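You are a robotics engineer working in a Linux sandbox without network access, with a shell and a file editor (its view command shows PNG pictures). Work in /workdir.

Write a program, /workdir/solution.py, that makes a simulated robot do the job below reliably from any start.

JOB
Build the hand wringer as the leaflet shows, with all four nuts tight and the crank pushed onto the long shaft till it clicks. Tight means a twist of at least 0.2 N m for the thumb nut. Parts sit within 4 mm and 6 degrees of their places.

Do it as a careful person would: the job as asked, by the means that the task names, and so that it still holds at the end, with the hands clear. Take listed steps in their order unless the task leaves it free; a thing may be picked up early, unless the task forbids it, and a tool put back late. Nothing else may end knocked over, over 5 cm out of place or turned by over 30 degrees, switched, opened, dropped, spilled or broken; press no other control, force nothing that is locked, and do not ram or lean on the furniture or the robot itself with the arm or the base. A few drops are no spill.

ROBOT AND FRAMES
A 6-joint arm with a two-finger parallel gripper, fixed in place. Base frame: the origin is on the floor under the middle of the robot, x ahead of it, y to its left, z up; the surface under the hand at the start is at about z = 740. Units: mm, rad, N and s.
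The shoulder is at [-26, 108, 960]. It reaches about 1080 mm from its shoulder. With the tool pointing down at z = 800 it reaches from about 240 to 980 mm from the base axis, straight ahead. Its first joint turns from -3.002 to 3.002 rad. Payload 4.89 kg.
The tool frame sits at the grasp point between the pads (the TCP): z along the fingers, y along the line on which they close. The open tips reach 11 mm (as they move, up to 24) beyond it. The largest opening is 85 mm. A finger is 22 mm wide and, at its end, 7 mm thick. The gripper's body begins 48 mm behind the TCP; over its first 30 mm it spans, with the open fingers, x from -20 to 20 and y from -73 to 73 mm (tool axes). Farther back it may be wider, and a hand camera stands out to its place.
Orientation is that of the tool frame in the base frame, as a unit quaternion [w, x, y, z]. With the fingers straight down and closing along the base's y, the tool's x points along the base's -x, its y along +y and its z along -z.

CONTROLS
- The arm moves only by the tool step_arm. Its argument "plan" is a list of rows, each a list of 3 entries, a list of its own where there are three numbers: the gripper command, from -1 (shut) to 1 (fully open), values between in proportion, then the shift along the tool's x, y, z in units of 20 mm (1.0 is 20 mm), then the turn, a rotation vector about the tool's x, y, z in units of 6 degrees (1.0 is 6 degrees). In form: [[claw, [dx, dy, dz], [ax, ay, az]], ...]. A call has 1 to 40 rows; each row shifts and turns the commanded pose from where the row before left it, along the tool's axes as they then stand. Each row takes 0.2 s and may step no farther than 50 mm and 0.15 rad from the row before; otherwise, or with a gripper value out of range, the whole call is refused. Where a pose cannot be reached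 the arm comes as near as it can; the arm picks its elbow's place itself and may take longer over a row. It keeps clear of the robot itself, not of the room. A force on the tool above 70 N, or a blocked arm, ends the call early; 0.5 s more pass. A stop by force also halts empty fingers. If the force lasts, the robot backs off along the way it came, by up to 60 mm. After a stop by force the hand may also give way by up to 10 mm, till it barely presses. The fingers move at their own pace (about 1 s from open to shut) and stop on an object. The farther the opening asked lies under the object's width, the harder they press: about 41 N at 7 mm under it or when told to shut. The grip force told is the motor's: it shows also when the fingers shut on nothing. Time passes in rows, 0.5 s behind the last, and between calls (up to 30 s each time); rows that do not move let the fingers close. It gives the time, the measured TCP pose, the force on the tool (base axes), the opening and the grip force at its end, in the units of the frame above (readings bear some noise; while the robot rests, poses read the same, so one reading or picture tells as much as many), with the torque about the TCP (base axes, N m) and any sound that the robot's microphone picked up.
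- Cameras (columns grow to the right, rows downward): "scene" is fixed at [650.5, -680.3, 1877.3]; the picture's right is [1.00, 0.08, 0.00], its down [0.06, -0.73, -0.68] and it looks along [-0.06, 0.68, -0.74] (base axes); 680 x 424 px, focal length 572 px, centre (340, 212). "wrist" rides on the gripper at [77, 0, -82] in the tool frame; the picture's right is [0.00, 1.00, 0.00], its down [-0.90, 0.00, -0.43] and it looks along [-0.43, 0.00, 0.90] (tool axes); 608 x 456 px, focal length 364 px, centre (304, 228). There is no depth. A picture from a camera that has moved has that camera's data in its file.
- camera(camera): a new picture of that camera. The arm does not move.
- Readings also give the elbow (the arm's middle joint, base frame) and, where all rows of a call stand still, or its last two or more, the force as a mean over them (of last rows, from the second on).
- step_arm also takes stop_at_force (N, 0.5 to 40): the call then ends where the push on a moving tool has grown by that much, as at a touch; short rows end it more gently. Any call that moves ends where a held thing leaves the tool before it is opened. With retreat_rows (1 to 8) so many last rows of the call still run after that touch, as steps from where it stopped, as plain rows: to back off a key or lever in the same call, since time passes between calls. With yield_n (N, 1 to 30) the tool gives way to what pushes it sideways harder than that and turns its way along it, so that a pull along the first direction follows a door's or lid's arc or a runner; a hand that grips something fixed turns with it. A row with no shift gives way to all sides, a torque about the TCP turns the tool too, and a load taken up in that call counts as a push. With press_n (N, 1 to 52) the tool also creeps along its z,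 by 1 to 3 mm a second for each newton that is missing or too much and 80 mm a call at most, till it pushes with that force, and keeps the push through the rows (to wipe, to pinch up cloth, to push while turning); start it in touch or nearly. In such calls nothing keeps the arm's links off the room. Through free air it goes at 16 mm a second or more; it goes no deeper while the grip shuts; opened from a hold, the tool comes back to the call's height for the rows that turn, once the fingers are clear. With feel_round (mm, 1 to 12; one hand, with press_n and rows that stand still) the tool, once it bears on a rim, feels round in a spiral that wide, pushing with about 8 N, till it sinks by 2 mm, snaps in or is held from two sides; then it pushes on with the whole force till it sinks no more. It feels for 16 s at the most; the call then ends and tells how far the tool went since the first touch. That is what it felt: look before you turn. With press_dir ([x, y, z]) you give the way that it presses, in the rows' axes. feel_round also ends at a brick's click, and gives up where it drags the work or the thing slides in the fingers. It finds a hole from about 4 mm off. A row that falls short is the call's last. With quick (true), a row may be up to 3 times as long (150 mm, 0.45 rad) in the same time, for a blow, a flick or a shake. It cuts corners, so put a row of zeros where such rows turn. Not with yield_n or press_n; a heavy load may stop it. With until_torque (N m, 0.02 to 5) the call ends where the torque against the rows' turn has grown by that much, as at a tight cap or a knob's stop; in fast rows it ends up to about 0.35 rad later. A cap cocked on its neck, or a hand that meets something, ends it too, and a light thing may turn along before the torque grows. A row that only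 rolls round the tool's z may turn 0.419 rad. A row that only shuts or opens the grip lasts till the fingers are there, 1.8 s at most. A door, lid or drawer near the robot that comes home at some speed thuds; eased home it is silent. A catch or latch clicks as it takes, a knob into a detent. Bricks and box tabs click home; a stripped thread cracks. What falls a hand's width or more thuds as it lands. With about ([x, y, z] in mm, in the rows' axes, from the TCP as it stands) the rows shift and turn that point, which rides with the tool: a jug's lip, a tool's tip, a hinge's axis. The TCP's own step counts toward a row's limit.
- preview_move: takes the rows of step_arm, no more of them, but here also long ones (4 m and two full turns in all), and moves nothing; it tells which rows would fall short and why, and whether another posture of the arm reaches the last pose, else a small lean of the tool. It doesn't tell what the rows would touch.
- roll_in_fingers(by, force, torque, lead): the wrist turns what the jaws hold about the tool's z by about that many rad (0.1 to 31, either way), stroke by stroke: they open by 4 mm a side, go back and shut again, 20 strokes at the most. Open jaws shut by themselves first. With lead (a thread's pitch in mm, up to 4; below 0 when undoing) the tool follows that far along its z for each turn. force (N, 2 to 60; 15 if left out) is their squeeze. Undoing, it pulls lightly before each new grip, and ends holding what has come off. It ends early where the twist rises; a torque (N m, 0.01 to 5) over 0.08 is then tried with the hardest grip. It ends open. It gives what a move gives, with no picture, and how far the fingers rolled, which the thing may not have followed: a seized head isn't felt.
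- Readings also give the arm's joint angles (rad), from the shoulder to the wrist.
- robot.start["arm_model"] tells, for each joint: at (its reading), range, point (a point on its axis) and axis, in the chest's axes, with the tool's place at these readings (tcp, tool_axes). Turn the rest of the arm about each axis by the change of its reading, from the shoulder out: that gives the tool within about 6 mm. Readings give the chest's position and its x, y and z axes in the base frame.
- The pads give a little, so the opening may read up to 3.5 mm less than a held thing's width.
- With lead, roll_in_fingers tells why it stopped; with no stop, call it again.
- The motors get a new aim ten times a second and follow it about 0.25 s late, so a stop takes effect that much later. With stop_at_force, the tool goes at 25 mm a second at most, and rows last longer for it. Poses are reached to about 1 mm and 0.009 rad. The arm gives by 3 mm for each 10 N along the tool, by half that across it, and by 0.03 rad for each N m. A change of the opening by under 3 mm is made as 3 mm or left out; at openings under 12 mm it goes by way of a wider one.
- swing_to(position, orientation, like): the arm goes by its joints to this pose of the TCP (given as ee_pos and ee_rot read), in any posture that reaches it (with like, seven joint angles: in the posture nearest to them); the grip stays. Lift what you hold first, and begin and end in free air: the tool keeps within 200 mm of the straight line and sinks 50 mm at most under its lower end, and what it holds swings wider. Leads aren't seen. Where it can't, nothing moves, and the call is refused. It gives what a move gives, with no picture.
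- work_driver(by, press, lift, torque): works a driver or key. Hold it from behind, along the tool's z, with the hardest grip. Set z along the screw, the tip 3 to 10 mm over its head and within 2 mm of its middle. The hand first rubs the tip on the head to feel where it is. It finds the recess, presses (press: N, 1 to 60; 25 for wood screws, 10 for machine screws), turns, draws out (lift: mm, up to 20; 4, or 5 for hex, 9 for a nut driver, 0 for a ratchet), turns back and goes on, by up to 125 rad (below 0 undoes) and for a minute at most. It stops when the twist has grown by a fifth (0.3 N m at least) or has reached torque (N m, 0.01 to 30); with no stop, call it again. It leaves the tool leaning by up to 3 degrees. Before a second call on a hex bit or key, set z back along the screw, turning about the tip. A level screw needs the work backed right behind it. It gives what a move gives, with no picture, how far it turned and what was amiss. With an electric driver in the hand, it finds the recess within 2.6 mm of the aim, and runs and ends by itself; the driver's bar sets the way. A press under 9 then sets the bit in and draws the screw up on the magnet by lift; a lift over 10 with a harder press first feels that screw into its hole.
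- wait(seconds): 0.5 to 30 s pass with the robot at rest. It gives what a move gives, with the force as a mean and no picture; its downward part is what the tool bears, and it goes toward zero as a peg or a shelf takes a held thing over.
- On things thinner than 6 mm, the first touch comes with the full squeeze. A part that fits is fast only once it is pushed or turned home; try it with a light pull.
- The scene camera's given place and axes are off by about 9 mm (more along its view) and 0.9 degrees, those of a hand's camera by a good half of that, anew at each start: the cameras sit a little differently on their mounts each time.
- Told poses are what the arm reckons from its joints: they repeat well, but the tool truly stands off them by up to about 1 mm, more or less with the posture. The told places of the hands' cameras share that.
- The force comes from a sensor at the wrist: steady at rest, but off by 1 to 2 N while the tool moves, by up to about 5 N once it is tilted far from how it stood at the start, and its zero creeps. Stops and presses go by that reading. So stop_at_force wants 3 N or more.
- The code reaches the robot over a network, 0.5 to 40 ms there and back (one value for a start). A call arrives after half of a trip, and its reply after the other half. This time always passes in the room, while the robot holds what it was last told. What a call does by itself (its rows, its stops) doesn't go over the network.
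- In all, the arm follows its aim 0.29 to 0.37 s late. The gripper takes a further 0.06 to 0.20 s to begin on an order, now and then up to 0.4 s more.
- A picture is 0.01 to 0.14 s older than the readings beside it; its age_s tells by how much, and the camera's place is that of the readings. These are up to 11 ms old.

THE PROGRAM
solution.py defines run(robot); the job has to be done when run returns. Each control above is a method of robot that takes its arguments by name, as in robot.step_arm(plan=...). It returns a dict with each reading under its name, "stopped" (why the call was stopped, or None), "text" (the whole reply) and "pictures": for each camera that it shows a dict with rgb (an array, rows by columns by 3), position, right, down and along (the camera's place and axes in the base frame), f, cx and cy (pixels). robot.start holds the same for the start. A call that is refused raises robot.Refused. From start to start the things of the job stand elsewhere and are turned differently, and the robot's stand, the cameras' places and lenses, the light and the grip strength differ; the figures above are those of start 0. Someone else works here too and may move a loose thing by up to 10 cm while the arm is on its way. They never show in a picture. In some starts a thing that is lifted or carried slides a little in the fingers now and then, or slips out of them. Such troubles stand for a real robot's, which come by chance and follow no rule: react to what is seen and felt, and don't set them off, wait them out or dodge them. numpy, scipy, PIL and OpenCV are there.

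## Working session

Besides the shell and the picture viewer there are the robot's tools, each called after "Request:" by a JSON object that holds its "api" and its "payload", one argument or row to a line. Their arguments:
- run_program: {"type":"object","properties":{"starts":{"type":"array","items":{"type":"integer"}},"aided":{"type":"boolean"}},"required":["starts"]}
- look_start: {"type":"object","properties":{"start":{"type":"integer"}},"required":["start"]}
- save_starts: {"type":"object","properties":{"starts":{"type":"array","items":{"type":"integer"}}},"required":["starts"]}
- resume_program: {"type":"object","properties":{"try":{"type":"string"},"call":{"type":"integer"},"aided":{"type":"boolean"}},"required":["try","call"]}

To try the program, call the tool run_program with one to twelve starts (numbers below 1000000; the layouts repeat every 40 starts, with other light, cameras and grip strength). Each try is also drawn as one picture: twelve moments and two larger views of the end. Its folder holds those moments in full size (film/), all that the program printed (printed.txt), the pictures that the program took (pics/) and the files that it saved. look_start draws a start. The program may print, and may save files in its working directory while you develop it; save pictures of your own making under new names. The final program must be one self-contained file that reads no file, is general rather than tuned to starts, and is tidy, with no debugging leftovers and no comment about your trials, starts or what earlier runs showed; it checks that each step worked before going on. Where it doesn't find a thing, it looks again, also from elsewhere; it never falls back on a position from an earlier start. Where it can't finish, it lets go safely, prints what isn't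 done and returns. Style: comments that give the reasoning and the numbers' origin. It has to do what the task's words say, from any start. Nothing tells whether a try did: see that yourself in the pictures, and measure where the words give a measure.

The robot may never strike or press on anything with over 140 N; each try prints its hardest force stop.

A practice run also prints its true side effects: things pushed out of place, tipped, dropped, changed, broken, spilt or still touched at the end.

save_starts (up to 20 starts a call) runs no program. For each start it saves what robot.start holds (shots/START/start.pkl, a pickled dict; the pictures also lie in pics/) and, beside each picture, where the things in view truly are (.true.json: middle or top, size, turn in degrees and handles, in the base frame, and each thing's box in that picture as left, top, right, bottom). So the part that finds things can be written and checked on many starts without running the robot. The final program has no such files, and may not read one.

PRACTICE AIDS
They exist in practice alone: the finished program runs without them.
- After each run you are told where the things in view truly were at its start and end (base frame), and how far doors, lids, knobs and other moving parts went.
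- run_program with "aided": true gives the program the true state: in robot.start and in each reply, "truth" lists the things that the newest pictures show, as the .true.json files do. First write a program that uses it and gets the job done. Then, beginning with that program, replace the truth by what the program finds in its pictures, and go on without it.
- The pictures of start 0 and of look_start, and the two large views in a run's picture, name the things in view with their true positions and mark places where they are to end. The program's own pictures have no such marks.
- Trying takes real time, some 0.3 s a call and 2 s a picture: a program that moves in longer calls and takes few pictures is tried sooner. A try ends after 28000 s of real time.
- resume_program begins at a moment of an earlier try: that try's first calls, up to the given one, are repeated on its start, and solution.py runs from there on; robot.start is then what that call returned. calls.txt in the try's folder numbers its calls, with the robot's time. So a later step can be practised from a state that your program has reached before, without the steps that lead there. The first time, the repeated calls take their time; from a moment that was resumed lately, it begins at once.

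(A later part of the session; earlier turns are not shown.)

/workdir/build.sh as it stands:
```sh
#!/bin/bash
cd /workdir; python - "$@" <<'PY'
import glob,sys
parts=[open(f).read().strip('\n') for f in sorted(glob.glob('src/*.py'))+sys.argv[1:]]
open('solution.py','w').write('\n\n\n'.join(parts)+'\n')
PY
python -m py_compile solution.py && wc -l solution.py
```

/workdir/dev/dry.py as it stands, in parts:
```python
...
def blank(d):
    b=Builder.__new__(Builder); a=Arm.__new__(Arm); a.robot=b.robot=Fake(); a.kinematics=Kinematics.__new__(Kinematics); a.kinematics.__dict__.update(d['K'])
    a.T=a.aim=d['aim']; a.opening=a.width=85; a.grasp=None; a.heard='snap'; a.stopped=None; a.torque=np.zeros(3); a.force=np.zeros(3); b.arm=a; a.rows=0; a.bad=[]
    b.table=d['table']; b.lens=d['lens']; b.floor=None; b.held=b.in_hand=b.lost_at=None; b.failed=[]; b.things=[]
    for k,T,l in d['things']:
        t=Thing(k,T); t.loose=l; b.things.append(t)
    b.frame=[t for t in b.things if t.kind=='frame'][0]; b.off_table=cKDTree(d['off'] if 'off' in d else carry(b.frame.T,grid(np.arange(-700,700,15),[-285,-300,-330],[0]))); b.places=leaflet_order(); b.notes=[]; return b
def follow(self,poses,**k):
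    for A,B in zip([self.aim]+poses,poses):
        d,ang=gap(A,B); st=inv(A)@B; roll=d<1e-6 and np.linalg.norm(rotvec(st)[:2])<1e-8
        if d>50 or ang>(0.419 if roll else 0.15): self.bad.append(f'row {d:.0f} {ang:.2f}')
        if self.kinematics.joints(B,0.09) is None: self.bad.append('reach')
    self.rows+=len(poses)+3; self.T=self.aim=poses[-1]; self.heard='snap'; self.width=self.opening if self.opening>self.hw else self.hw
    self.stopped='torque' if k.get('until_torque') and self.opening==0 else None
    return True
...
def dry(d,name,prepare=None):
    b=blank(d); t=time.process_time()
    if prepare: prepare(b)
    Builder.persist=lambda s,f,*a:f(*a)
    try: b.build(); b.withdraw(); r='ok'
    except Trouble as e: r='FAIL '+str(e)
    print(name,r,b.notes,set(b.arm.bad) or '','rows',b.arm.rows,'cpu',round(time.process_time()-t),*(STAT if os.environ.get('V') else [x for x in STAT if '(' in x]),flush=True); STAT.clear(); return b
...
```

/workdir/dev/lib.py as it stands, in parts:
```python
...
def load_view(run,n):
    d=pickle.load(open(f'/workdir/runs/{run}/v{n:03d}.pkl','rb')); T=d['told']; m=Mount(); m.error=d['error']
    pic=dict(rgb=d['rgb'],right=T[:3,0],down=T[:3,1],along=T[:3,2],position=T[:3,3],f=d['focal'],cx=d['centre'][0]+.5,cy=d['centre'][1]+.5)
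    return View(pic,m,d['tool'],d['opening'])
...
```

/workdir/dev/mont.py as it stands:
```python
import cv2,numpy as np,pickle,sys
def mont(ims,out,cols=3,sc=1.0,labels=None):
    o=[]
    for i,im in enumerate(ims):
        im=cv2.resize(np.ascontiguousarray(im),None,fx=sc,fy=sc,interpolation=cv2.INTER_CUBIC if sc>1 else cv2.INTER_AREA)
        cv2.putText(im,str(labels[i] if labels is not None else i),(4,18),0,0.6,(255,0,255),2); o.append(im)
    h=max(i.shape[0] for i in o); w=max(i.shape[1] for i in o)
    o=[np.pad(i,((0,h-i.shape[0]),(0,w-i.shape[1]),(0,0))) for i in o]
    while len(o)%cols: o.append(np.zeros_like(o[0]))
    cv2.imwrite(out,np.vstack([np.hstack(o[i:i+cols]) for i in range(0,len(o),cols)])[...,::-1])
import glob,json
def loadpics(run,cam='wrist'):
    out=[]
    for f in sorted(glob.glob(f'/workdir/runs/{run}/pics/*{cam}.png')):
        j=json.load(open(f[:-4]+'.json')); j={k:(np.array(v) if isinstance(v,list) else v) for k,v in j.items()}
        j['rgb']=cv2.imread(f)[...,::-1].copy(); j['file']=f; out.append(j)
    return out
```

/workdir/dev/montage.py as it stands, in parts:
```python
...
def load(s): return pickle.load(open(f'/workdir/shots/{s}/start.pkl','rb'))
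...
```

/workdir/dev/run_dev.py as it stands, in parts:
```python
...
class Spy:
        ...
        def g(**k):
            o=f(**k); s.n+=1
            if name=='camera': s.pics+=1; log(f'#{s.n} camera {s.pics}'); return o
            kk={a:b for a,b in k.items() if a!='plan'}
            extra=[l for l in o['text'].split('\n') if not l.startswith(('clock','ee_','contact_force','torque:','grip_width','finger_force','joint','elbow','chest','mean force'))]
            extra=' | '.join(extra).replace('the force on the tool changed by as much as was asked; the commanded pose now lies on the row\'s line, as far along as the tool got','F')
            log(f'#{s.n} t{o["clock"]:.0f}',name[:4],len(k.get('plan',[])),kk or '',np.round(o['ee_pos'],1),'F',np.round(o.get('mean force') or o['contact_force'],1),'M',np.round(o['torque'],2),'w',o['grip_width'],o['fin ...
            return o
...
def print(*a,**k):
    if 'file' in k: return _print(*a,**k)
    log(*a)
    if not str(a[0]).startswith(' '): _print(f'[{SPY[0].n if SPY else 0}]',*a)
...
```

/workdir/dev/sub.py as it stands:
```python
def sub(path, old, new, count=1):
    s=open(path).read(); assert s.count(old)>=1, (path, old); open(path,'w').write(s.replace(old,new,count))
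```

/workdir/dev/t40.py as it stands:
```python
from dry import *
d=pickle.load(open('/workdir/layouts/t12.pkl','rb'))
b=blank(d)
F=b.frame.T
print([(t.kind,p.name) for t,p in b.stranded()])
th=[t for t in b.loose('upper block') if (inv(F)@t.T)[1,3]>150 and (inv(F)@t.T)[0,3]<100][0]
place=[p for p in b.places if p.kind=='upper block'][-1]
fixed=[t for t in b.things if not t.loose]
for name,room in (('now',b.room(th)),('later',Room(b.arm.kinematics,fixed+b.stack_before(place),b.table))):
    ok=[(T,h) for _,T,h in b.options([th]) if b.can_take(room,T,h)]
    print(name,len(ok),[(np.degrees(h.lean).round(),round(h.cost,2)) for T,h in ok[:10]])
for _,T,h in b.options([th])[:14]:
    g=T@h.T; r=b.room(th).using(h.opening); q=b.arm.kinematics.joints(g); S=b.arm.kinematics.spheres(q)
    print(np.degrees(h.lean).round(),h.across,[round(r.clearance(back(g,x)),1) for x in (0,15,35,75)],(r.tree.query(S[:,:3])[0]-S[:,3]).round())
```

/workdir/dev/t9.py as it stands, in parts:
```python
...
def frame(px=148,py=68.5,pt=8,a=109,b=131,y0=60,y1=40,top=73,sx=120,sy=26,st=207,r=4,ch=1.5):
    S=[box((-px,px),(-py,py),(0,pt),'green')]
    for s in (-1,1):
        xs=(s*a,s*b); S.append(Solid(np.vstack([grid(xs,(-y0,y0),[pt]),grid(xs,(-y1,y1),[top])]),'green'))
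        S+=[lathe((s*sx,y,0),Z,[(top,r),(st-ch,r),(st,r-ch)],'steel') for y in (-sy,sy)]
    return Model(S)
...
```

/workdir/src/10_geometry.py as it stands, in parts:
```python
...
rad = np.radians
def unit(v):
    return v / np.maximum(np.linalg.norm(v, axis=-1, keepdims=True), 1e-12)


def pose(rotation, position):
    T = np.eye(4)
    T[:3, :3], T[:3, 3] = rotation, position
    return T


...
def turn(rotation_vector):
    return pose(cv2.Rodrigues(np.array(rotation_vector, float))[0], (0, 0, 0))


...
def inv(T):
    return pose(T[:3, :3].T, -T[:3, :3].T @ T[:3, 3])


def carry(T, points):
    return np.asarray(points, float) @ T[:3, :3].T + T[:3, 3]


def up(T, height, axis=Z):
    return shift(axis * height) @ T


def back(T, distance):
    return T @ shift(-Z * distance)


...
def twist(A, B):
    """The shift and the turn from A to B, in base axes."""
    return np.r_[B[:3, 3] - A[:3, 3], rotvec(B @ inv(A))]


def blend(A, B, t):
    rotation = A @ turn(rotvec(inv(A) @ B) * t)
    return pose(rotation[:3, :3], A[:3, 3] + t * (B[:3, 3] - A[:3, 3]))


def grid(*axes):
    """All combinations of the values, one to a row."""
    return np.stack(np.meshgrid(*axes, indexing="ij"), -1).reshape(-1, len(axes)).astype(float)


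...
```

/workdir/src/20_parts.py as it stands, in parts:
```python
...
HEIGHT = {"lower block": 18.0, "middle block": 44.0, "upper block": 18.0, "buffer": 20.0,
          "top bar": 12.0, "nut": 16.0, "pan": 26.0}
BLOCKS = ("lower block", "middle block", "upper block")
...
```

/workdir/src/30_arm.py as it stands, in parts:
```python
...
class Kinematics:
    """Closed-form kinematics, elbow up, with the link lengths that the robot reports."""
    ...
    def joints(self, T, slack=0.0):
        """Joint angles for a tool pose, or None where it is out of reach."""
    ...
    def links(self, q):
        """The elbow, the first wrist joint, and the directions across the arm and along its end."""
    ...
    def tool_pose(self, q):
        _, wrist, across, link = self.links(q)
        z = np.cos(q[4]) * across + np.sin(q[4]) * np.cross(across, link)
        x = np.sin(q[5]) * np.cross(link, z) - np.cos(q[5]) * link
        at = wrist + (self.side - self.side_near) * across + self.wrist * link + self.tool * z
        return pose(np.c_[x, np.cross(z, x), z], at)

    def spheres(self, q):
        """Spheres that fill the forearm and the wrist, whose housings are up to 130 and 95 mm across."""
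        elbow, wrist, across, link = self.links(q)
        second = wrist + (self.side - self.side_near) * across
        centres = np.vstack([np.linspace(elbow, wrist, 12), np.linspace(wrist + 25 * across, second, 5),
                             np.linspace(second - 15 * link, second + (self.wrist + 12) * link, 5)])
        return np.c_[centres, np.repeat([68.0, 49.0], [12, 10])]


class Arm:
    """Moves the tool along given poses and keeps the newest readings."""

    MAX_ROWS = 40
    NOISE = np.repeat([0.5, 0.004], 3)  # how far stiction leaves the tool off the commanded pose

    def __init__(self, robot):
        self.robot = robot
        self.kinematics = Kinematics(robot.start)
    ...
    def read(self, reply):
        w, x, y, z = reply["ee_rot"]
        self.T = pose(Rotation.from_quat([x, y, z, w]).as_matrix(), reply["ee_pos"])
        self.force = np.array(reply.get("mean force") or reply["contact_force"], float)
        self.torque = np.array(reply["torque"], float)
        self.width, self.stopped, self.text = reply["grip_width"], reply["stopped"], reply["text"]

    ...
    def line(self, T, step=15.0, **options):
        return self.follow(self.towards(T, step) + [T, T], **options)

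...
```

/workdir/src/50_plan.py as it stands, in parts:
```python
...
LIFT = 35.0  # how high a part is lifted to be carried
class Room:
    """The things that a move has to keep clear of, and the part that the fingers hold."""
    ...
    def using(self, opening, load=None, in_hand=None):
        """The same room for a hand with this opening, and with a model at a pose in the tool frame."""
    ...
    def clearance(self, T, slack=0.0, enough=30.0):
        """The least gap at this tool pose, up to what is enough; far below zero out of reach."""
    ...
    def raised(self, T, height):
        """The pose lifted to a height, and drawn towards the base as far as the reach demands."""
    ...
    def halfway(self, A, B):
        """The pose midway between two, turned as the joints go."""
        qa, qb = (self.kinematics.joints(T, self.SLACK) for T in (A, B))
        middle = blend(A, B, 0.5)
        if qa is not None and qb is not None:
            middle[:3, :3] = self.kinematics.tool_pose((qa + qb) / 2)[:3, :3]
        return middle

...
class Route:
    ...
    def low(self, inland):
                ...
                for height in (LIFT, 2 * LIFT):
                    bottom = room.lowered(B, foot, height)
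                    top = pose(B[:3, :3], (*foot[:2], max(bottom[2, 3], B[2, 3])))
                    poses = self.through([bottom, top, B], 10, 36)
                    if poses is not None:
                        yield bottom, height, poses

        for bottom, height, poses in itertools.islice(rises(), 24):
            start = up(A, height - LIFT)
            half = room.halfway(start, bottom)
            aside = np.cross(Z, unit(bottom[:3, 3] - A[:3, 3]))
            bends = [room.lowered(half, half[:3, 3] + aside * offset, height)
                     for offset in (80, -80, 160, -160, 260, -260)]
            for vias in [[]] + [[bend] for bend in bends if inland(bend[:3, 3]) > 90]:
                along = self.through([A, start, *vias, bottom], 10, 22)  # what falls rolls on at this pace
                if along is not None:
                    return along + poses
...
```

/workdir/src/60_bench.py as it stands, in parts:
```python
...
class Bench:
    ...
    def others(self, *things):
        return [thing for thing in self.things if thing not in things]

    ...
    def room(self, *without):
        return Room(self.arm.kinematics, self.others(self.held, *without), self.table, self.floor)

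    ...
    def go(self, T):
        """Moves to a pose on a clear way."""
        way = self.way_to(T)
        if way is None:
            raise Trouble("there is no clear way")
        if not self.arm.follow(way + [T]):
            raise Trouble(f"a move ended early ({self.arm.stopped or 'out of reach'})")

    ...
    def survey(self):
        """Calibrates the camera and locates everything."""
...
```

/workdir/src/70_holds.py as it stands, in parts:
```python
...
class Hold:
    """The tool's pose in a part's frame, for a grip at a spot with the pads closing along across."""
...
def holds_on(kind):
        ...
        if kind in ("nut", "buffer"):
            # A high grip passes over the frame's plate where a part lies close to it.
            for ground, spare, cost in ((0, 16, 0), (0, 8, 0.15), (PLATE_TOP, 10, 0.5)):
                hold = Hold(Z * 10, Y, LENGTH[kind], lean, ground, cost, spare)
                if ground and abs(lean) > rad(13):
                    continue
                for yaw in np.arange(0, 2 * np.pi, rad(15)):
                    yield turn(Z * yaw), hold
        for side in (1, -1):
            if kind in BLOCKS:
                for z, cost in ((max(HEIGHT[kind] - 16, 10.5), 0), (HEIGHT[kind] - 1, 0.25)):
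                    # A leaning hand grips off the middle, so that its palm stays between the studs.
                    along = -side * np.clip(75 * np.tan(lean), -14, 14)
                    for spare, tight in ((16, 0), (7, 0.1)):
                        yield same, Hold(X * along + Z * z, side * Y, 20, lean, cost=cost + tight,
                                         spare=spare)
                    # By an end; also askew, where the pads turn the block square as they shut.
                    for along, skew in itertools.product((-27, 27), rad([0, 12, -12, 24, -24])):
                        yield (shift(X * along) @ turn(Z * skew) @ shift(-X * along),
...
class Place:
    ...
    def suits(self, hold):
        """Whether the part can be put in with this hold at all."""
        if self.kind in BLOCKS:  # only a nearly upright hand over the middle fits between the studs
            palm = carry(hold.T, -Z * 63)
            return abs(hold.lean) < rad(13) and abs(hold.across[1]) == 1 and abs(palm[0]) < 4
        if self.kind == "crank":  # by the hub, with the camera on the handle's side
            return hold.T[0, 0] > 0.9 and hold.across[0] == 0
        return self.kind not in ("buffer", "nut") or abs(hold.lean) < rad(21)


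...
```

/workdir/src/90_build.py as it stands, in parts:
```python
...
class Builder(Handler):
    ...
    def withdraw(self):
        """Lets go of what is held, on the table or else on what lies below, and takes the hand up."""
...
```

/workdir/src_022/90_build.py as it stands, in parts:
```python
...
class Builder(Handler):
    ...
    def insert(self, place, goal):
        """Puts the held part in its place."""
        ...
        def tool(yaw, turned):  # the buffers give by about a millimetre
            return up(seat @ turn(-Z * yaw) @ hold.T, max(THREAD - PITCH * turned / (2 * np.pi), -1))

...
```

```bash
cd /workdir && export OMP_NUM_THREADS=1; grep -n "^#1[789] \|^#2[01] \|TAKE upper\|^#3[01] \|^#4[0-4] " runs/023_start69/log.txt | cut -c1-200; sed -n 17,22p runs/023_start69/calls.txt | cut -c1-200; cat > dev/t41.py <<'PY'
from lib import *
d=pickle.load(open('/workdir/runs/023_start69/state0.pkl','rb'))
K=Kinematics.__new__(Kinematics); K.__dict__.update(d['K']); print({k:v for k,v in d['K'].items() if k!='limits'})
F=[T for k,T,l in d['things'] if k=='frame'][0]
tips=carry(F,grid((-120,120),(-26,26),[208]))
for n,p in ((9,[843.4,549.3,787.7]),(13,[843.4,549.8,789.1])):
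    v=load_view('023_start69',n); T=pose(v.tool[:3,:3],p); print('cam at',v.tool[:3,3])
    q=K.joints(T,0.2); e,w,across,link=K.links(q); a=unit(w-e); n_=np.cross(a,across)
    for t in tips: print('  from wrist along',round((t-w)@a),'across',round((t-w)@across),'normal',round((t-w)@n_),'link',round((t-w)@link), 'slope',a[2].round(2))
PY
cd dev; python t41.py
```

```text
19:  TAKE upper block [ 70. 117.   0.] lean -24 across [1. 0. 0.] cost 0.87
20:#17 t48 step 29  [829.  550.8 833.6] F [ 0.1 -0.2  0.3] M [0.01 0.01 0.  ] w 85.2 0.0  err [ 0.1  0.  -0. ] [-0.   0.2  0.2]
21:#18 camera 9
23:#19 t50 step 6  [847.4 552.3 792.6] F [ 0.2 -0.2  0.3] M [ 0.    0.02 -0.01] w 85.2 0.1  err [-0.1  0.1  0. ] [-0.1  0.2  0.1]
24:#20 t52 step 10 {'stop_at_force': 8} [843.4 549.3 787.7] F [ 0.4 -0.3 -0.6] M [ 0.03  0.   -0.02] w 85.2 0.1 the forearm leant on something, up to 84 N | hardest press of base, trunk or arm so far:
25:#21 t54 step 6  [829.3 551.7 833.6] F [ 0.  -0.4  0.3] M [ 0.04 -0.02  0.  ] w 85.2 0.0 hardest press of base, trunk or arm so far: 83 N | stops so far: 1 err [ 0.   0.1 -0. ] [ 0. -0.  0.]
35:  TAKE upper block [ 71. 117.   0.] lean 24 across [1. 0. 0.] cost 0.87
39:#30 t77 step 6  [848.7 552.4 792.2] F [0.2 0.  0.4] M [-0.01  0.01 -0.04] w 85.2 0.1 hardest press of base, trunk or arm so far: 83 N | stops so far: 1 err [ 0.4 -0.1 -0.3] [ 0.1  0.1 -0.3]
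40:#31 t79 step 10 {'stop_at_force': 8} [843.4 549.8 789.1] F [ 0.8  0.  -0.5] M [-0.01  0.05 -0.03] w 85.2 0.0 the forearm leant on something, up to 84 N | hardest press of base, trunk or arm so far:
51:  TAKE upper block [ 71. 117.   0.] lean -30 across [-1. -0. -0.] cost 0.97
52:#40 t108 step 27  [821.6 550.8 829.5] F [ 0.  -0.4  0.4] M [ 0.    0.02 -0.01] w 85.2 0.1 hardest press of base, trunk or arm so far: 84 N | stops so far: 2 err [ 0.1  0.  -0.2] [-0.   0.1  0.2]
53:#41 camera 17
55:#42 t110 step 5  [843.9 551.9 790.6] F [ 0.2 -0.3  0.5] M [ 0.03 -0.04  0.  ] w 85.2 0.0 hardest press of base, trunk or arm so far: 84 N | stops so far: 2 err [ 0.3  0.1 -0.1] [-0.   0.1  0. ]
56:#43 t112 step 10 {'stop_at_force': 8} [858.6 552.3 765.2] F [-0.1 -0.6  0.2] M [ 0.01 -0.05  0.  ] w 85.2 0.0 hardest press of base, trunk or arm so far: 84 N | stops so far: 2 err [ 0.  -0.1  0.4]
57:#44 t114 step 1  [858.5 552.3 765.5] F [-0.2 -0.7  1.6] M [-0.03 -0.05  0.01] w 72.0 25.8 hardest press of base, trunk or arm so far: 84 N | stops so far: 2 err [-0.1 -0.1  0.6] [-0. -0.  0.]
{'base': array([ 59.9,   0. , 959.9]), 'upper': np.float64(424.9761281750656), 'fore': np.float64(392.0526622789341), 'side_near': np.float64(6.982669999999966), 'side': np.float64(133.9728), 'wrist': np.float64(100.04343999999998), 'tool': np.float64(242.06918999999982)}
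cam at [829.  550.8 833.6]
  from wrist along 18 across 221 normal -20 link 0 slope -0.32
  from wrist along 65 across 234 normal -4 link 47 slope -0.32
  from wrist along 78 across -11 normal 0 link 60 slope -0.32
  from wrist along 126 across 3 normal 16 link 106 slope -0.32
cam at [829.8 550.9 833.8]
  from wrist along 18 across 219 normal -22 link 0 slope -0.32
  from wrist along 66 across 233 normal -6 link 47 slope -0.32
  from wrist along 78 across -12 normal -1 link 59 slope -0.32
  from wrist along 126 across 2 normal 15 link 106 slope -0.32sed: can't read runs/023_start69/calls.txt: No such file or directory
```

```bash
cd /workdir && export OMP_NUM_THREADS=1; cat > dev/t41.py <<'PY'
from lib import *
d=pickle.load(open('/workdir/runs/023_start69/state0.pkl','rb'))
K=Kinematics.__new__(Kinematics); K.__dict__.update(d['K'])
F=[T for k,T,l in d['things'] if k=='frame'][0]
tips=carry(F,grid((-120,120),(-26,26),[208]))
for n in (9,13,17):
  v=load_view('023_start69',n)
  for s in (0,30,45,55,60,65,75):
    T=back(v.tool,-s)
    q=K.joints(T,0.2); e,w,across,link=K.links(q); a=unit(w-e); n_=np.cross(a,across)
    t=min(tips,key=lambda t:np.linalg.norm(t-w))
    print(n,s,T[:3,3],q,'along',round((t-w)@a),'across',round((t-w)@across),'normal',round((t-w)@n_),'dist',round(np.linalg.norm(t-w)), 'elbow z',e[2].round())
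PY
cd dev; python t41.py; ls ../runs/023_start69/pics | head -40 | tr '\n' ' '; ls ../runs/023_start69/film* 
```

```text
9 0 [829.  550.8 833.6] [0.53 1.15 0.72 2.24 1.76 0.45] along 101 across -19 normal -43 dist 112 elbow z 1134.0
9 30 [841.09 551.29 806.15] [0.52 1.21 0.66 2.25 1.76 0.44] along 84 across -14 normal -19 dist 87 elbow z 1109.0
9 45 [847.14 551.54 792.42] [0.52 1.25 0.63 2.25 1.76 0.44] along 75 across -11 normal -8 dist 76 elbow z 1095.0
9 55 [851.17 551.71 783.27] [0.52 1.27 0.6  2.25 1.76 0.44] along 69 across -9 normal 0 dist 70 elbow z 1085.0
9 60 [853.18 551.79 778.7 ] [0.52 1.28 0.59 2.25 1.76 0.44] along 66 across -8 normal 4 dist 67 elbow z 1080.0
9 65 [855.2  551.87 774.12] [0.51 1.3  0.57 2.24 1.76 0.44] along 63 across -7 normal 8 dist 64 elbow z 1075.0
9 75 [859.23 552.04 764.97] [0.51 1.32 0.54 2.24 1.75 0.43] along 58 across -6 normal 15 dist 60 elbow z 1064.0
13 0 [829.8 550.9 833.8] [ 0.53  1.15  0.72  2.24  1.76 -2.68] along 101 across -20 normal -44 dist 111 elbow z 1133.0
13 30 [841.95 551.32 806.37] [ 0.52  1.22  0.66  2.25  1.76 -2.69] along 83 across -14 normal -20 dist 87 elbow z 1107.0
13 45 [848.02 551.53 792.66] [ 0.52  1.25  0.62  2.25  1.76 -2.69] along 75 across -11 normal -8 dist 76 elbow z 1093.0
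13 55 [852.07 551.67 783.52] [ 0.52  1.28  0.59  2.24  1.76 -2.69] along 69 across -9 normal 0 dist 69 elbow z 1084.0
13 60 [854.1  551.74 778.95] [ 0.52  1.29  0.58  2.24  1.76 -2.69] along 66 across -9 normal 3 dist 66 elbow z 1079.0
13 65 [856.12 551.81 774.37] [ 0.51  1.3   0.57  2.24  1.76 -2.69] along 63 across -8 normal 7 dist 64 elbow z 1073.0
13 75 [860.17 551.95 765.23] [ 0.51  1.33  0.54  2.24  1.76 -2.7 ] along 57 across -6 normal 15 dist 59 elbow z 1063.0
17 0 [821.6 550.8 829.5] [0.55 1.11 0.86 2.44 1.81 0.45] along 114 across -34 normal -2 dist 119 elbow z 1148.0
17 30 [836.55 551.4  803.49] [0.54 1.18 0.79 2.44 1.81 0.44] along 93 across -27 normal 17 dist 98 elbow z 1121.0
17 45 [844.02 551.7  790.49] [0.53 1.22 0.75 2.44 1.81 0.43] along 83 across -23 normal 27 dist 90 elbow z 1107.0
17 55 [849.   551.9  781.82] [0.53 1.24 0.72 2.43 1.81 0.43] along 76 across -21 normal 33 dist 85 elbow z 1097.0
17 60 [851.49 552.   777.49] [0.53 1.25 0.71 2.43 1.81 0.43] along 72 across -20 normal 36 dist 83 elbow z 1092.0
17 65 [853.98 552.1  773.16] [0.53 1.27 0.69 2.43 1.81 0.43] along 69 across -19 normal 39 dist 81 elbow z 1087.0
17 75 [858.96 552.3  764.49] [0.52 1.29 0.66 2.43 1.81 0.43] along 62 across -16 normal 45 dist 78 elbow z 1076.0
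000_scene.json 000_scene.png 000_wrist.json 000_wrist.png 002_wrist.json 002_wrist.png 005_wrist.json 005_wrist.png 007_wrist.json 007_wrist.png 010_wrist.json 010_wrist.png 012_wrist.json 012_wrist.png 015_wrist.json 015_wrist.png 017_wrist.json 017_wrist.png 020_wrist.json 020_wrist.png 023_wrist.json 023_wrist.png 029_wrist.json 029_wrist.png 032_wrist.json 032_wrist.png 034_wrist.json 034_wrist.png 037_wrist.json 037_wrist.png 045_wrist.json 045_wrist.png 047_wrist.json 047_wrist.png 050_wrist.json 050_wrist.png 053_wrist.json 053_wrist.png 062_wrist.json 062_wrist.png ls: cannot access '../runs/023_start69/film*': No such file or directory
```

```bash
cd /workdir && export OMP_NUM_THREADS=1; cat > dev/probe.py <<'PY'
# dev experiment: how thick are the arm's links?  creep each link towards a stud tip till it touches
PROBES=[('fore',(0,0,0),(0,0,-1)),('fore',(-100,0,0),(0,0,-1)),('fore',(0,0,0),(1,0,-1)),('fore',(0,0,0),(1,0,-0.15)),('fore',(0,0,0),(0,-1,-1)),('fore',(-60,0,0),(0,1,-1)),('fore',(-60,0,0),(0,-1,-0.5)),
        ('fore',(0,50,0),(0,0,-1)),('fore',(0,90,0),(0.35,0,-1)),('fore',(0,127,0),(0.35,0,-1)),('fore',(0,127,0),(0.2,1,-1)),('fore',(0,80,0),(1,0,-0.3))]
def frame_of(K,q):
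    e,w,across,link=K.links(q); a=unit(w-e); return pose(np.c_[a,across,np.cross(a,across)],w)
def probe_plan(b,origin,d,g):
    K=b.arm.kinematics; F=b.frame.T; tips=carry(F,grid((-120,120),(-26,26),[208])); d=unit(np.array(d,float)); best=None
    rest=Room(K,b.others(b.frame),b.table).using(85); whole=b.room().using(85)
    for _ in range(150):
        tip=tips[g.integers(4)]; lean=rad(g.uniform(10,75)); q4=g.uniform(0.7,2.4); q5=g.uniform(-2,2); Ts=[]; x=np.array([np.arctan2(tip[1],tip[0]),0.7,1.2])
        for dist in (105,85,60,36):
            full=lambda x:np.r_[x,x[1]+x[2]+lean,q4,q5]
            r=least_squares(lambda x:carry(frame_of(K,full(x)),np.array(origin)+d*dist)-tip,x); x=r.x
            T=K.tool_pose(full(x))
            if r.cost>0.1 or K.joints(T) is None: break
            Ts.append(T)
        if len(Ts)<4: continue
        L=frame_of(K,K.joints(Ts[2])); oth=[np.linalg.norm(carry(inv(L),t)-origin) for t in tips if np.linalg.norm(t-tip)>1]
        hand=np.c_[carry(Ts[3],whole.hand[:,:3]),whole.hand[:,3]]
        c=min(rest.clearance(Ts[3]),rest.clearance(Ts[0]),(whole.tree.query(hand[:,:3])[0]-hand[:,3]).min(),whole.clearance(Ts[0])+10)
        S=K.spheres(K.joints(Ts[2])); sp=np.sort(np.linalg.norm(S[:,None,:3]-tips[[np.linalg.norm(t-tip)>1 for t in tips]],axis=2).min(1))[0]
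        s=min(c,20)+0.2*min(sp,90)
        if best is None or s>best[0]: best=(s,c,sp,Ts,tip)
    return best
def run(robot):
    robot=Spy(robot); b=Builder(robot); b.survey(); K=b.arm.kinematics; arm=b.arm; g=np.random.default_rng(0)
    tips=carry(b.frame.T,grid((-120,120),(-26,26),[208]))
    for name,origin,d in PROBES:
        best=probe_plan(b,origin,d,g)
        if best is None or best[1]<8: print('no plan',origin,d,best and best[1]); continue
        s,c,sp,Ts,tip=best
        try: b.go(Ts[0])
        except Trouble as e: print('go',e); continue
        arm.line(Ts[1],step=5); e0=twist(arm.aim,arm.T)[:3]
        way=[blend(Ts[1],Ts[2],t) for t in np.linspace(0,1,9)[1:]]+[blend(Ts[2],Ts[3],t) for t in np.linspace(0,1,9)[1:]]
        hit=False
        for T in way:
            ok=arm.follow([T,T]); miss=np.linalg.norm(twist(T,arm.T)[:3]-e0)
            if 'leant' in arm.text or not ok or miss>2.0: hit=True; break
        q=K.joints(arm.T,0.3); L=frame_of(K,q); loc=carry(inv(L),tips); i=np.argsort(np.linalg.norm(loc-origin,axis=1))[:2]
        print('probe',origin,d,'hit' if hit else 'free',round(miss,1),[l for l in arm.text.split('\n') if 'leant' in l],'tips',np.round(loc[i]).tolist(),'dist',np.round(np.linalg.norm(loc[i[0]]-origin),1),'link',np.round(L[:3,:3].T@K.links(q)[3],2))
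        arm.line(Ts[1],step=3); arm.line(Ts[0],step=5)
    b.withdraw()
PY
cat > dev/t42.py <<'PY'
from dry import *
exec(open('/workdir/dev/probe.py').read())
r=[]
for s in range(40):
    b=blank(pickle.load(open(f'/workdir/layouts/t{s}.pkl','rb'))); tips=carry(b.frame.T,grid((-120,120),(-26,26),[208]))
    r.append((np.linalg.norm((tips-b.arm.kinematics.base)[:,:2],axis=1).min().round(),s))
print(sorted(r)[:8])
b=blank(pickle.load(open(f'/workdir/layouts/t{sorted(r)[0][1]}.pkl','rb'))); g=np.random.default_rng(0)
for n,o,d in PROBES:
    p=probe_plan(b,o,d,g); print(o,d,p and np.round(p[:3]))
PY
cd dev; time python t42.py
```

```text
[(np.float64(531.0), 5), (np.float64(552.0), 6), (np.float64(567.0), 1), (np.float64(580.0), 11), (np.float64(583.0), 24), (np.float64(615.0), 32), (np.float64(619.0), 28), (np.float64(624.0), 4)]
(0, 0, 0) (0, 0, -1) [38. 25. 93.]
(-100, 0, 0) (0, 0, -1) [33. 30. 67.]
(0, 0, 0) (1, 0, -1) [36. 24. 78.]
(0, 0, 0) (1, 0, -0.15) [38. 22. 91.]
(0, 0, 0) (0, -1, -1) [38. 30. 97.]
(-60, 0, 0) (0, 1, -1) [31. 29. 53.]
(-60, 0, 0) (0, -1, -0.5) [38. 27. 97.]
(0, 50, 0) (0, 0, -1) [38. 30. 90.]
(0, 90, 0) (0.35, 0, -1) [37. 30. 85.]
(0, 127, 0) (0.35, 0, -1) [36. 30. 79.]
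(0, 127, 0) (0.2, 1, -1) [38. 30. 93.]
(0, 80, 0) (1, 0, -0.3) [37. 26. 85.]
real	0m45.060s
user	0m44.527s
sys	0m0.128s
```

```bash
cd /workdir && ./build.sh dev/run_dev.py dev/probe.py
```

```text
2442 solution.py
```

Request:
{"api": "run_program", "payload": {
  "starts": [5]
}}

```text
start 5: the program ran to its end; ended at 392 s after 203 calls; force stops 0; side effects: none; picture: runs/024_start5/film.png
truly, at the start (base frame, mm): lower bearing block middle [342.0, -325.0, 749.0], turned -97.0 degrees; middle bearing block middle [495.0, -237.0, 762.0], turned -85.0 degrees; upper bearing block middle [329.0, -563.0, 754.0], turned -118.0 degrees; rubber buffer middle [657.0, -522.0, 750.0], turned 156.0 degrees; lower bearing block middle [308.0, -254.0, 749.0], turned 179.0 degrees; middle bearing block middle [343.0, -421.0, 762.0], turned 92.0 degrees; upper bearing block middle [448.0, -513.0, 754.0], turned -4.0 degrees; rubber buffer middle [422.0, -402.0, 750.0], turned -1.0 degrees; drive roller middle [477.0, -78.0, 768.0], turned -88.0 degrees; pressure roller middle [488.0, 3.0, 768.0], turned -88.0 degrees; top bar middle [453.0, -165.0, 746.0], turned -1.0 degrees; drip pan middle [724.0, -697.0, 753.0], turned -24.0 degrees; thumb nut middle [396.0, -494.0, 748.0], turned 146.0 degrees; thumb nut middle [307.0, -623.0, 748.0], turned 103.0 degrees; thumb nut middle [371.0, -688.0, 748.0], turned 94.0 degrees; thumb nut middle [429.0, -904.0, 748.0], turned -126.0 degrees
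truly, at the end (base frame, mm): lower bearing block middle [342.0, -325.0, 749.0], turned -97.0 degrees; middle bearing block middle [495.0, -237.0, 762.0], turned -85.0 degrees; upper bearing block middle [329.0, -563.0, 754.0], turned -118.0 degrees; rubber buffer middle [657.0, -522.0, 750.0], turned 156.0 degrees; lower bearing block middle [308.0, -254.0, 749.0], turned 179.0 degrees; middle bearing block middle [343.0, -421.0, 762.0], turned 92.0 degrees; upper bearing block middle [448.0, -513.0, 754.0], turned -4.0 degrees; rubber buffer middle [422.0, -402.0, 750.0], turned -1.0 degrees; drive roller middle [477.0, -78.0, 768.0], turned -88.0 degrees; pressure roller middle [488.0, 3.0, 768.0], turned -88.0 degrees; top bar middle [453.0, -165.0, 746.0], turned -1.0 degrees; drip pan middle [724.0, -697.0, 753.0], turned -24.0 degrees; thumb nut middle [396.0, -494.0, 748.0], turned 146.0 degrees; thumb nut middle [307.0, -623.0, 748.0], turned 103.0 degrees; thumb nut middle [371.0, -688.0, 748.0], turned 94.0 degrees; thumb nut middle [429.0, -904.0, 748.0], turned -126.0 degrees
[44] probe (0, 0, 0) (0, 0, -1) hit 1.0 ['the forearm leant on something, up to 8 N'] tips [[1.0, 0.0, -61.0], [-34.0, -26.0, -90.0]] dist 60.7 link [0.19 0.   0.98]
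[61] probe (-100, 0, 0) (0, 0, -1) hit 2.7 ['the forearm leant on something, up to 32 N'] tips [[-100.0, -1.0, -46.0], [-67.0, 39.0, -39.0]] dist 46.3 link [0.16 0.   0.99]
[72] probe (0, 0, 0) (1, 0, -1) hit 4.8 ['the forearm leant on something, up to 24 N'] tips [[46.0, -0.0, -48.0], [13.0, -26.0, -78.0]] dist 66.3 link [ 0.01 -0.    1.  ]
[81] probe (0, 0, 0) (1, 0, -0.15) hit 2.3 ['the forearm leant on something, up to 18 N'] tips [[70.0, -0.0, -10.0], [98.0, 28.0, 24.0]] dist 70.4 link [-0.52  0.    0.86]
[93] probe (0, 0, 0) (0, -1, -1) hit 3.4 ['the forearm leant on something, up to 15 N'] tips [[0.0, -44.0, -44.0], [-34.0, -80.0, -60.0]] dist 62.5 link [0.52 0.   0.85]
[106] probe (-60, 0, 0) (0, 1, -1) hit 3.9 ['the forearm leant on something, up to 10 N'] tips [[-60.0, 42.0, -42.0], [-93.0, 2.0, -50.0]] dist 59.6 link [ 0.6 -0.   0.8]
[114] probe (-60, 0, 0) (0, -1, -0.5) hit 0.4 ['the forearm leant on something, up to 5 N'] tips [[-60.0, -65.0, -33.0], [-97.0, -99.0, -43.0]] dist 72.4 link [0.28 0.   0.96]
[134] probe (0, 50, 0) (0, 0, -1) hit 0.9 ['the forearm leant on something, up to 18 N'] tips [[0.0, 50.0, -36.0], [-31.0, 20.0, -66.0]] dist 36.4 link [0.39 0.   0.92]
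[153] probe (0, 90, 0) (0.35, 0, -1) hit 3.6 ['the forearm leant on something, up to 25 N'] tips [[15.0, 91.0, -39.0], [-14.0, 58.0, -67.0]] dist 41.2 link [ 0.48 -0.    0.88]
[166] probe (0, 127, 0) (0.35, 0, -1) hit 1.1 ['the forearm leant on something, up to 8 N'] tips [[19.0, 127.0, -54.0], [-9.0, 92.0, -80.0]] dist 57.1 link [-0.44  0.    0.9 ]
[180] probe (0, 127, 0) (0.2, 1, -1) hit 1.6 ['the forearm leant on something, up to 6 N'] tips [[8.0, 166.0, -38.0], [28.0, 213.0, -25.0]] dist 55.0 link [-0.14 -0.    0.99]
[200] probe (0, 80, 0) (1, 0, -0.3) hit 2.8 ['the forearm leant on something, up to 17 N'] tips [[36.0, 80.0, -11.0], [60.0, 115.0, 19.0]] dist 38.0 link [-0.17  0.    0.99]
```

```bash
cd /workdir && python - <<'PY'
import sys; sys.path.insert(0,'dev')
from sub import sub
s=open('dev/probe.py').read()
a=s.index('PROBES='); b=s.index('def frame_of')
s=s[:a]+'''PROBES=[('fore',(-140,0,0),(0,0,-1)),('fore',(-200,0,0),(0,0,-1)),('fore',(-60,0,0),(0,-1,-0.5)),('fore',(-20,0,0),(0,-1,-0.3)),('fore',(-60,0,0),(0,0,-1)),('fore',(-120,0,0),(0,-1,-0.5)),
   ('two',(0,0,0),(0,0,-1)),('two',(0,0,0),(-1,0,-0.3)),('two',(40,0,0),(0,0,-1)),('two',(50,0,0),(0,1,-0.5)),('two',(100,0,0),(0,1,-0.2)),('two',(100,0,0),(1,0,-0.1)),('two',(0,-60,0),(0,0,-1))]
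NAME=['fore']
'''+s[b:]
s=s.replace('''a=unit(w-e); return pose(np.c_[a,across,np.cross(a,across)],w)''','''a=unit(w-e)
    if NAME[0]=='two': a=link; w=w+127*across
    return pose(np.c_[a,across,np.cross(a,across)],w)''')
s=s.replace("        best=probe_plan(b,origin,d,g)\n","        NAME[0]=name; best=probe_plan(b,origin,d,g)\n")
s=s.replace("[:2]\n        print('probe',origin","[:3]\n        print('probe',name,origin")
s=s.replace("lean=rad(g.uniform(10,75))","lean=rad(g.uniform(10,75) if NAME[0]=='fore' else g.uniform(-10,40))").replace("range(150)","range(250)").replace("best[1]<8","best[1]<5")
s=s.replace("np.linspace(0,1,9)[1:]]+","np.linspace(0,1,11)[1:]]+").replace("np.linspace(0,1,9)[1:]]\n","np.linspace(0,1,11)[1:]]\n")
open('dev/probe.py','w').write(s)
PY
./build.sh dev/run_dev.py dev/probe.py
```

```text
2445 solution.py
```

Request:
{"api": "run_program", "payload": {
  "starts": [5]
}}

```text
start 5: the program ran to its end; ended at 401 s after 186 calls; force stops 0; side effects: none; picture: runs/025_start5/film.png
truly, at the start (base frame, mm): lower bearing block middle [342.0, -325.0, 749.0], turned -97.0 degrees; middle bearing block middle [495.0, -237.0, 762.0], turned -85.0 degrees; upper bearing block middle [329.0, -563.0, 754.0], turned -118.0 degrees; rubber buffer middle [657.0, -522.0, 750.0], turned 156.0 degrees; lower bearing block middle [308.0, -254.0, 749.0], turned 179.0 degrees; middle bearing block middle [343.0, -421.0, 762.0], turned 92.0 degrees; upper bearing block middle [448.0, -513.0, 754.0], turned -4.0 degrees; rubber buffer middle [422.0, -402.0, 750.0], turned -1.0 degrees; drive roller middle [477.0, -78.0, 768.0], turned -88.0 degrees; pressure roller middle [488.0, 3.0, 768.0], turned -88.0 degrees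; top bar middle [453.0, -165.0, 746.0], turned -1.0 degrees; drip pan middle [724.0, -697.0, 753.0], turned -24.0 degrees; thumb nut middle [396.0, -494.0, 748.0], turned 146.0 degrees; thumb nut middle [307.0, -623.0, 748.0], turned 103.0 degrees; thumb nut middle [371.0, -688.0, 748.0], turned 94.0 degrees; thumb nut middle [429.0, -904.0, 748.0], turned -126.0 degrees
truly, at the end (base frame, mm): lower bearing block middle [342.0, -325.0, 749.0], turned -97.0 degrees; middle bearing block middle [495.0, -237.0, 762.0], turned -85.0 degrees; upper bearing block middle [329.0, -563.0, 754.0], turned -118.0 degrees; rubber buffer middle [657.0, -522.0, 750.0], turned 156.0 degrees; lower bearing block middle [308.0, -254.0, 749.0], turned 179.0 degrees; middle bearing block middle [343.0, -421.0, 762.0], turned 92.0 degrees; upper bearing block middle [448.0, -513.0, 754.0], turned -4.0 degrees; rubber buffer middle [422.0, -402.0, 750.0], turned -1.0 degrees; drive roller middle [477.0, -78.0, 768.0], turned -88.0 degrees; pressure roller middle [488.0, 3.0, 768.0], turned -88.0 degrees; top bar middle [453.0, -165.0, 746.0], turned -1.0 degrees; drip pan middle [724.0, -697.0, 753.0], turned -24.0 degrees; thumb nut middle [396.0, -494.0, 748.0], turned 146.0 degrees; thumb nut middle [307.0, -623.0, 748.0], turned 103.0 degrees; thumb nut middle [371.0, -688.0, 748.0], turned 94.0 degrees; thumb nut middle [429.0, -904.0, 748.0], turned -126.0 degrees
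[34] no plan (-140, 0, 0) (0, 0, -1) -13.351261646300248
[34] no plan (-200, 0, 0) (0, 0, -1) -25.781215700651007
[42] probe fore (-60, 0, 0) (0, -1, -0.5) hit 2.6 ['the forearm leant on something, up to 16 N'] tips [[-59.0, -64.0, -32.0], [-97.0, -99.0, -43.0], [-212.0, 115.0, -77.0]] dist 72.1 link [ 0.14 -0.    0.99]
[53] probe fore (-20, 0, 0) (0, -1, -0.3) hit 1.2 ['the forearm leant on something, up to 5 N'] tips [[-20.0, -66.0, -19.0], [-56.0, -100.0, -35.0], [-164.0, 114.0, -87.0]] dist 68.2 link [ 0.41 -0.    0.91]
[68] probe fore (-60, 0, 0) (0, 0, -1) hit 0.4 ['the forearm leant on something, up to 10 N'] tips [[-60.0, -1.0, -58.0], [-95.0, -39.0, -65.0], [-231.0, 164.0, -94.0]] dist 57.9 link [0.51 0.   0.86]
[73] probe fore (-120, 0, 0) (0, -1, -0.5) hit 23.2 ['the forearm leant on something, up to 37 N'] tips [[-86.0, -53.0, -39.0], [-125.0, -88.0, -43.0], [-248.0, 125.0, -56.0]] dist 73.7 link [ 0.83 -0.    0.56]
[96] probe two (0, 0, 0) (0, 0, -1) hit 1.6 ['the forearm leant on something, up to 23 N'] tips [[0.0, -0.0, -40.0], [28.0, 38.0, -62.0], [138.0, -165.0, -148.0]] dist 39.8 link [ 1. -0.  0.]
[110] probe two (0, 0, 0) (-1, 0, -0.3) hit 1.2 ['the forearm leant on something, up to 6 N'] tips [[-59.0, 1.0, -18.0], [-96.0, -35.0, -8.0], [99.0, -175.0, -58.0]] dist 61.4 link [ 1. -0. -0.]
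[134] probe two (40, 0, 0) (0, 0, -1) hit 1.4 ['the forearm leant on something, up to 18 N'] tips [[40.0, 0.0, -38.0], [68.0, 38.0, -60.0], [176.0, -164.0, -148.0]] dist 37.9 link [ 1. -0.  0.]
[158] probe two (50, 0, 0) (0, 1, -0.5) hit 2.8 ['the forearm leant on something, up to 34 N'] tips [[50.0, 35.0, -18.0], [69.0, 81.0, -31.0], [-128.0, 142.0, 102.0]] dist 38.7 link [1. 0. 0.]
[160] no plan (100, 0, 0) (0, 1, -0.2) -7.986783549847118
[160] no plan (100, 0, 0) (1, 0, -0.1) -7.865300210906597
[182] probe two (0, -60, 0) (0, 0, -1) hit 1.7 ['the forearm leant on something, up to 20 N'] tips [[0.0, -60.0, -39.0], [32.0, -27.0, -63.0], [124.0, -244.0, -131.0]] dist 39.3 link [ 1. -0. -0.]
```

```bash
cd /workdir && python - <<'PY'
import sys; sys.path.insert(0,'dev')
from sub import sub
s=open('src/30_arm.py').read()
a=s.index('    def spheres(self, q):'); b=s.index('class Arm:')
s=s[:a]+'''    def spheres(self, q):
        """Spheres that fill the forearm, its wide end and the two wrist links, as measured."""
        elbow, wrist, across, link = self.links(q)
        along, end = unit(wrist - elbow), wrist - 8 * across
        second = wrist + (self.side - self.side_near) * across
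        chains = ((elbow, wrist - 90 * along, 9, 52), (end - 60 * along, end + 5 * along, 3, 68),
                  (wrist + 50 * across, second, 4, 43),
                  (second - 22 * link, second + (self.wrist + 12) * link, 6, 43))
        return np.vstack([np.c_[np.linspace(a, b, count), np.full(count, radius)]
                          for a, b, count, radius in chains])


'''+s[b:]
open('src/30_arm.py','w').write(s)
sub('src/70_holds.py','''        for side in (1, -1):
            if kind in BLOCKS:
''','''        if kind == "upper block":  # by its pin, which leaves the hand any yaw and the arm higher
            for yaw in np.arange(0, 2 * np.pi, rad(30)):
                yield same, Hold(Z * (HEIGHT[kind] + 8), carry(turn(Z * yaw), X), 7.0, lean,
                                 HEIGHT[kind], cost=1.0)
        for side in (1, -1):
            if kind in BLOCKS:
''')
sub('src/70_holds.py','''            return abs(hold.lean) < rad(13) and abs(hold.across[1]) == 1 and abs(palm[0]) < 4
''','''            return abs(hold.lean) < rad(13) and hold.width == 20 and abs(palm[0]) < 4
''')
PY
export OMP_NUM_THREADS=1 OPENBLAS_NUM_THREADS=1; cd dev; python t40.py | head -8 | cut -c1-250; cd ..; python dev/dry.py layouts/t12.pkl layouts/t29.pkl | cut -c1-200
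```

```text
[]
now 10 [(np.float64(-12.0), np.float64(1.21)), (np.float64(-12.0), np.float64(1.21)), (np.float64(-12.0), np.float64(1.21)), (np.float64(12.0), np.float64(1.21)), (np.float64(12.0), np.float64(1.21)), (np.float64(-18.0), np.float64(1.31)), (np.float6
later 7 [(np.float64(-12.0), np.float64(1.21)), (np.float64(-12.0), np.float64(1.21)), (np.float64(-12.0), np.float64(1.21)), (np.float64(12.0), np.float64(1.21)), (np.float64(12.0), np.float64(1.21)), (np.float64(-18.0), np.float64(1.31)), (np.float
-12.0 [1. 0. 0.] [np.float64(-11.4), np.float64(2.4), np.float64(21.5), 30.0] [264. 242. 221. 185. 149. 113.  80.  48.  23.   1.   3.   8. -10. -11.   2.  23.  23.  24.  35.  52.  73.  95.]
12.0 [-1. -0. -0.] [np.float64(-11.4), np.float64(2.4), np.float64(21.5), 30.0] [264. 242. 221. 185. 149. 113.  80.  48.  23.   1.   3.   8. -10. -11.   2.  23.  23.  24.  35.  52.  73.  95.]
-18.0 [1. 0. 0.] [np.float64(-24.1), np.float64(-9.7), np.float64(10.1), np.float64(15.4)] [294. 269. 241. 204. 168. 132.  97.  64.  35.   8.   0.   7. -13. -24. -13.   9.  16.   8.  13.  27.  47.  70.]
-30.0 [-0. -1. -0.] [np.float64(-30.1), np.float64(-17.9), np.float64(-0.2), 30.0] [201. 180. 164. 153. 120.  85.  52.  23.   5. -18. -30. -21.  54.  79.  65.  46.  32.  50.  72.  95. 120. 140.]
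30.0 [0. 1. 0.] [np.float64(-30.1), np.float64(-17.9), np.float64(-0.2), 30.0] [201. 180. 164. 153. 120.  85.  52.  23.   5. -18. -30. -21.  54.  79.  65.  46.  32.  50.  72.  95. 120. 140.]
layouts/t12.pkl ok ['upper block:-12°', 'MOVE upper block', 'buffer:-30°', 'MOVE buffer']  rows 5843 cpu 38 31/13:170e407(2s) 30/13:90e202(2s) 36/15:130e317(2s) 28/16:130e405(1s) 30/15:130e267(3s) 41/
layouts/t29.pkl ok ['upper block:-40°', 'MOVE upper block', 'pan:0°', 'span130/-12']  rows 6329 cpu 22 37/13:130e204(1s) 26/16:130e165(1s) 22/18:250e282(1s)
```

```bash
cd /workdir && export OMP_NUM_THREADS=1 OPENBLAS_NUM_THREADS=1; python - <<'PY'
import sys; sys.path.insert(0,'dev')
from sub import sub
sub('dev/dry.py',"self.bad.append('reach')","self.bad.append('reach '+'/'.join(f.name for f in traceback.extract_stack()[-5:-1])+str(np.round(self.kinematics.joints(B,0.5),2) if self.kinematics.joints(B,0.5) is not None else ''))")
PY
(python dev/dry.py layouts/t24.pkl | cut -c1-700) & python dev/dry.py layouts/t11.pkl | cut -c1-700; wait;  python dev/dry.py layouts/t35.pkl | cut -c1-700
```

```text
layouts/t24.pkl ok [] {'reach fill/put_on/sight/go[-0.33  1.42  0.    1.42  1.57 -0.35]'} rows 5614 cpu 23 34/15:130e405(1s) 25/15:130e193(2s)
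layouts/t11.pkl ok [] {'reach fill/put_on/sight/go[-0.76  1.42  0.    1.42  1.57  0.77]'} rows 5551 cpu 37 37/10:130e367(2s) 36/14:130e415(2s) NOLOW(3s) 36/17:130e368(3s) 26/15:130e316(2s) NOLOW(3s) NOLOW(2s) 26/14:90e199(1s)
layouts/t35.pkl ok [] {'reach fill/put_on/sight/go[ 0.41  1.42  0.04  1.46  1.57 -0.32]'} rows 5628 cpu 35 NOLOW(2s) 29/13:90e202(3s) 31/17:130e409(2s) 40/16:90e381(2s) 28/17:130e405(1s) 32/16:130e366(2s) 24/15:130e223(3s) 34/15:130e315(2s) 27/15:130e202(2s)
```

```bash
cd /workdir && export OMP_NUM_THREADS=1 OPENBLAS_NUM_THREADS=1; python - <<'PY'
import sys; sys.path.insert(0,'dev')
from sub import sub
sub('src/50_plan.py','''        qa, qb = (self.kinematics.joints(T, self.SLACK) for T in (A, B))
        if qa is None or qb is None:
            return None
        least''','''        qa, qb = self.kinematics.joints(A, self.SLACK), self.kinematics.joints(B, 0.09)
        if qa is None or qb is None:
            return None
        least''')
sub('src/50_plan.py','start = up(A, height - LIFT)','start = room.raised(A, A[2, 3] + height - LIFT)')
PY
(for i in 24 35 13 16 21 30; do python dev/dry.py layouts/t$i.pkl | cut -c1-150; done) & (for i in 11 18 26 37 36 17; do python dev/dry.py layouts/t$i.pkl | cut -c1-150; done); wait; ./build.sh dev/run_dev.py dev/full.py
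```

```text
layouts/t24.pkl ok []  rows 5603 cpu 23 25/13:90e202(2s) 25/15:130e193(2s)
layouts/t11.pkl ok []  rows 5548 cpu 37 33/11:170e407(2s) 36/14:130e415(2s) NOLOW(3s) 36/17:130e368(3s) 26/15:130e316(2s) NOLOW(3s) NOLOW(2s) 26/14:90
layouts/t35.pkl ok []  rows 5610 cpu 35 NOLOW(2s) 29/13:90e202(3s) NOLOW(3s) 40/16:90e381(1s) 28/17:130e405(1s) 32/16:130e366(2s) 24/15:130e223(3s) 34
layouts/t18.pkl ok ['pan:12°', 'MOVE middle block', 'nut:-40°', 'MOVE nut']  rows 5950 cpu 33 40/11:130e204(2s) 26/15:130e165(2s) 21/15:130e224(1s) NO
layouts/t13.pkl ok ['buffer:-40°', 'MOVE buffer', 'pan:12°']  rows 5865 cpu 24 43/12:130e204(2s)
layouts/t26.pkl ok ['pan:-50°']  rows 5614 cpu 32 39/10:130e116(2s) 26/15:130e165(2s) 28/15:130e224(1s) NOLOW(1s)
layouts/t16.pkl ok ['upper block:-40°', 'MOVE upper block', 'pan:-24°']  rows 5877 cpu 32 NOLOW(2s) 36/9:130e107(2s) NOLOW(1s) 26/15:130e165(2s) 24/15
layouts/t37.pkl ok ['pan:18°', 'span110/-12']  rows 6163 cpu 23 36/10:130e107(2s) 34/17:170e164(1s)
layouts/t21.pkl ok ['buffer:-40°', 'MOVE buffer', 'pan:-24°', 'MOVE lower block']  rows 5910 cpu 36 NOLOW(1s) 41/10:130e107(2s) NOLOW(1s) 29/13:90e202
layouts/t36.pkl ok ['pan:-24°', 'MOVE pan', 'buffer:0°']  rows 5754 cpu 32 33/10:130e107(3s) 26/15:130e165(2s)
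layouts/t30.pkl ok ['pan:12°', 'middle block:50°', 'MOVE middle block', 'span100/-6']  rows 6366 cpu 24 40/14:130e204(2s) NOLOW(1s)
layouts/t17.pkl ok ['MOVE upper block']  rows 5758 cpu 33 NOLOW(2s) 30/13:90e202(2s) 36/16:90e381(1s) 32/17:130e405(2s) 32/15:130e316(2s) 36/16:170e28
2413 solution.py
```

```bash
cd /workdir && cp -r src src_026 && (nohup sh -c 'while true; do echo $(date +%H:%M) $(free -m | sed -n 2p) $(ps -eo rss,comm | grep -i python | awk "{print int(\$1/1024)}" | tr "\n" " "); sleep 60; done' > /tmp/mem.txt 2>&1 &)
```

```text
(no output)
```

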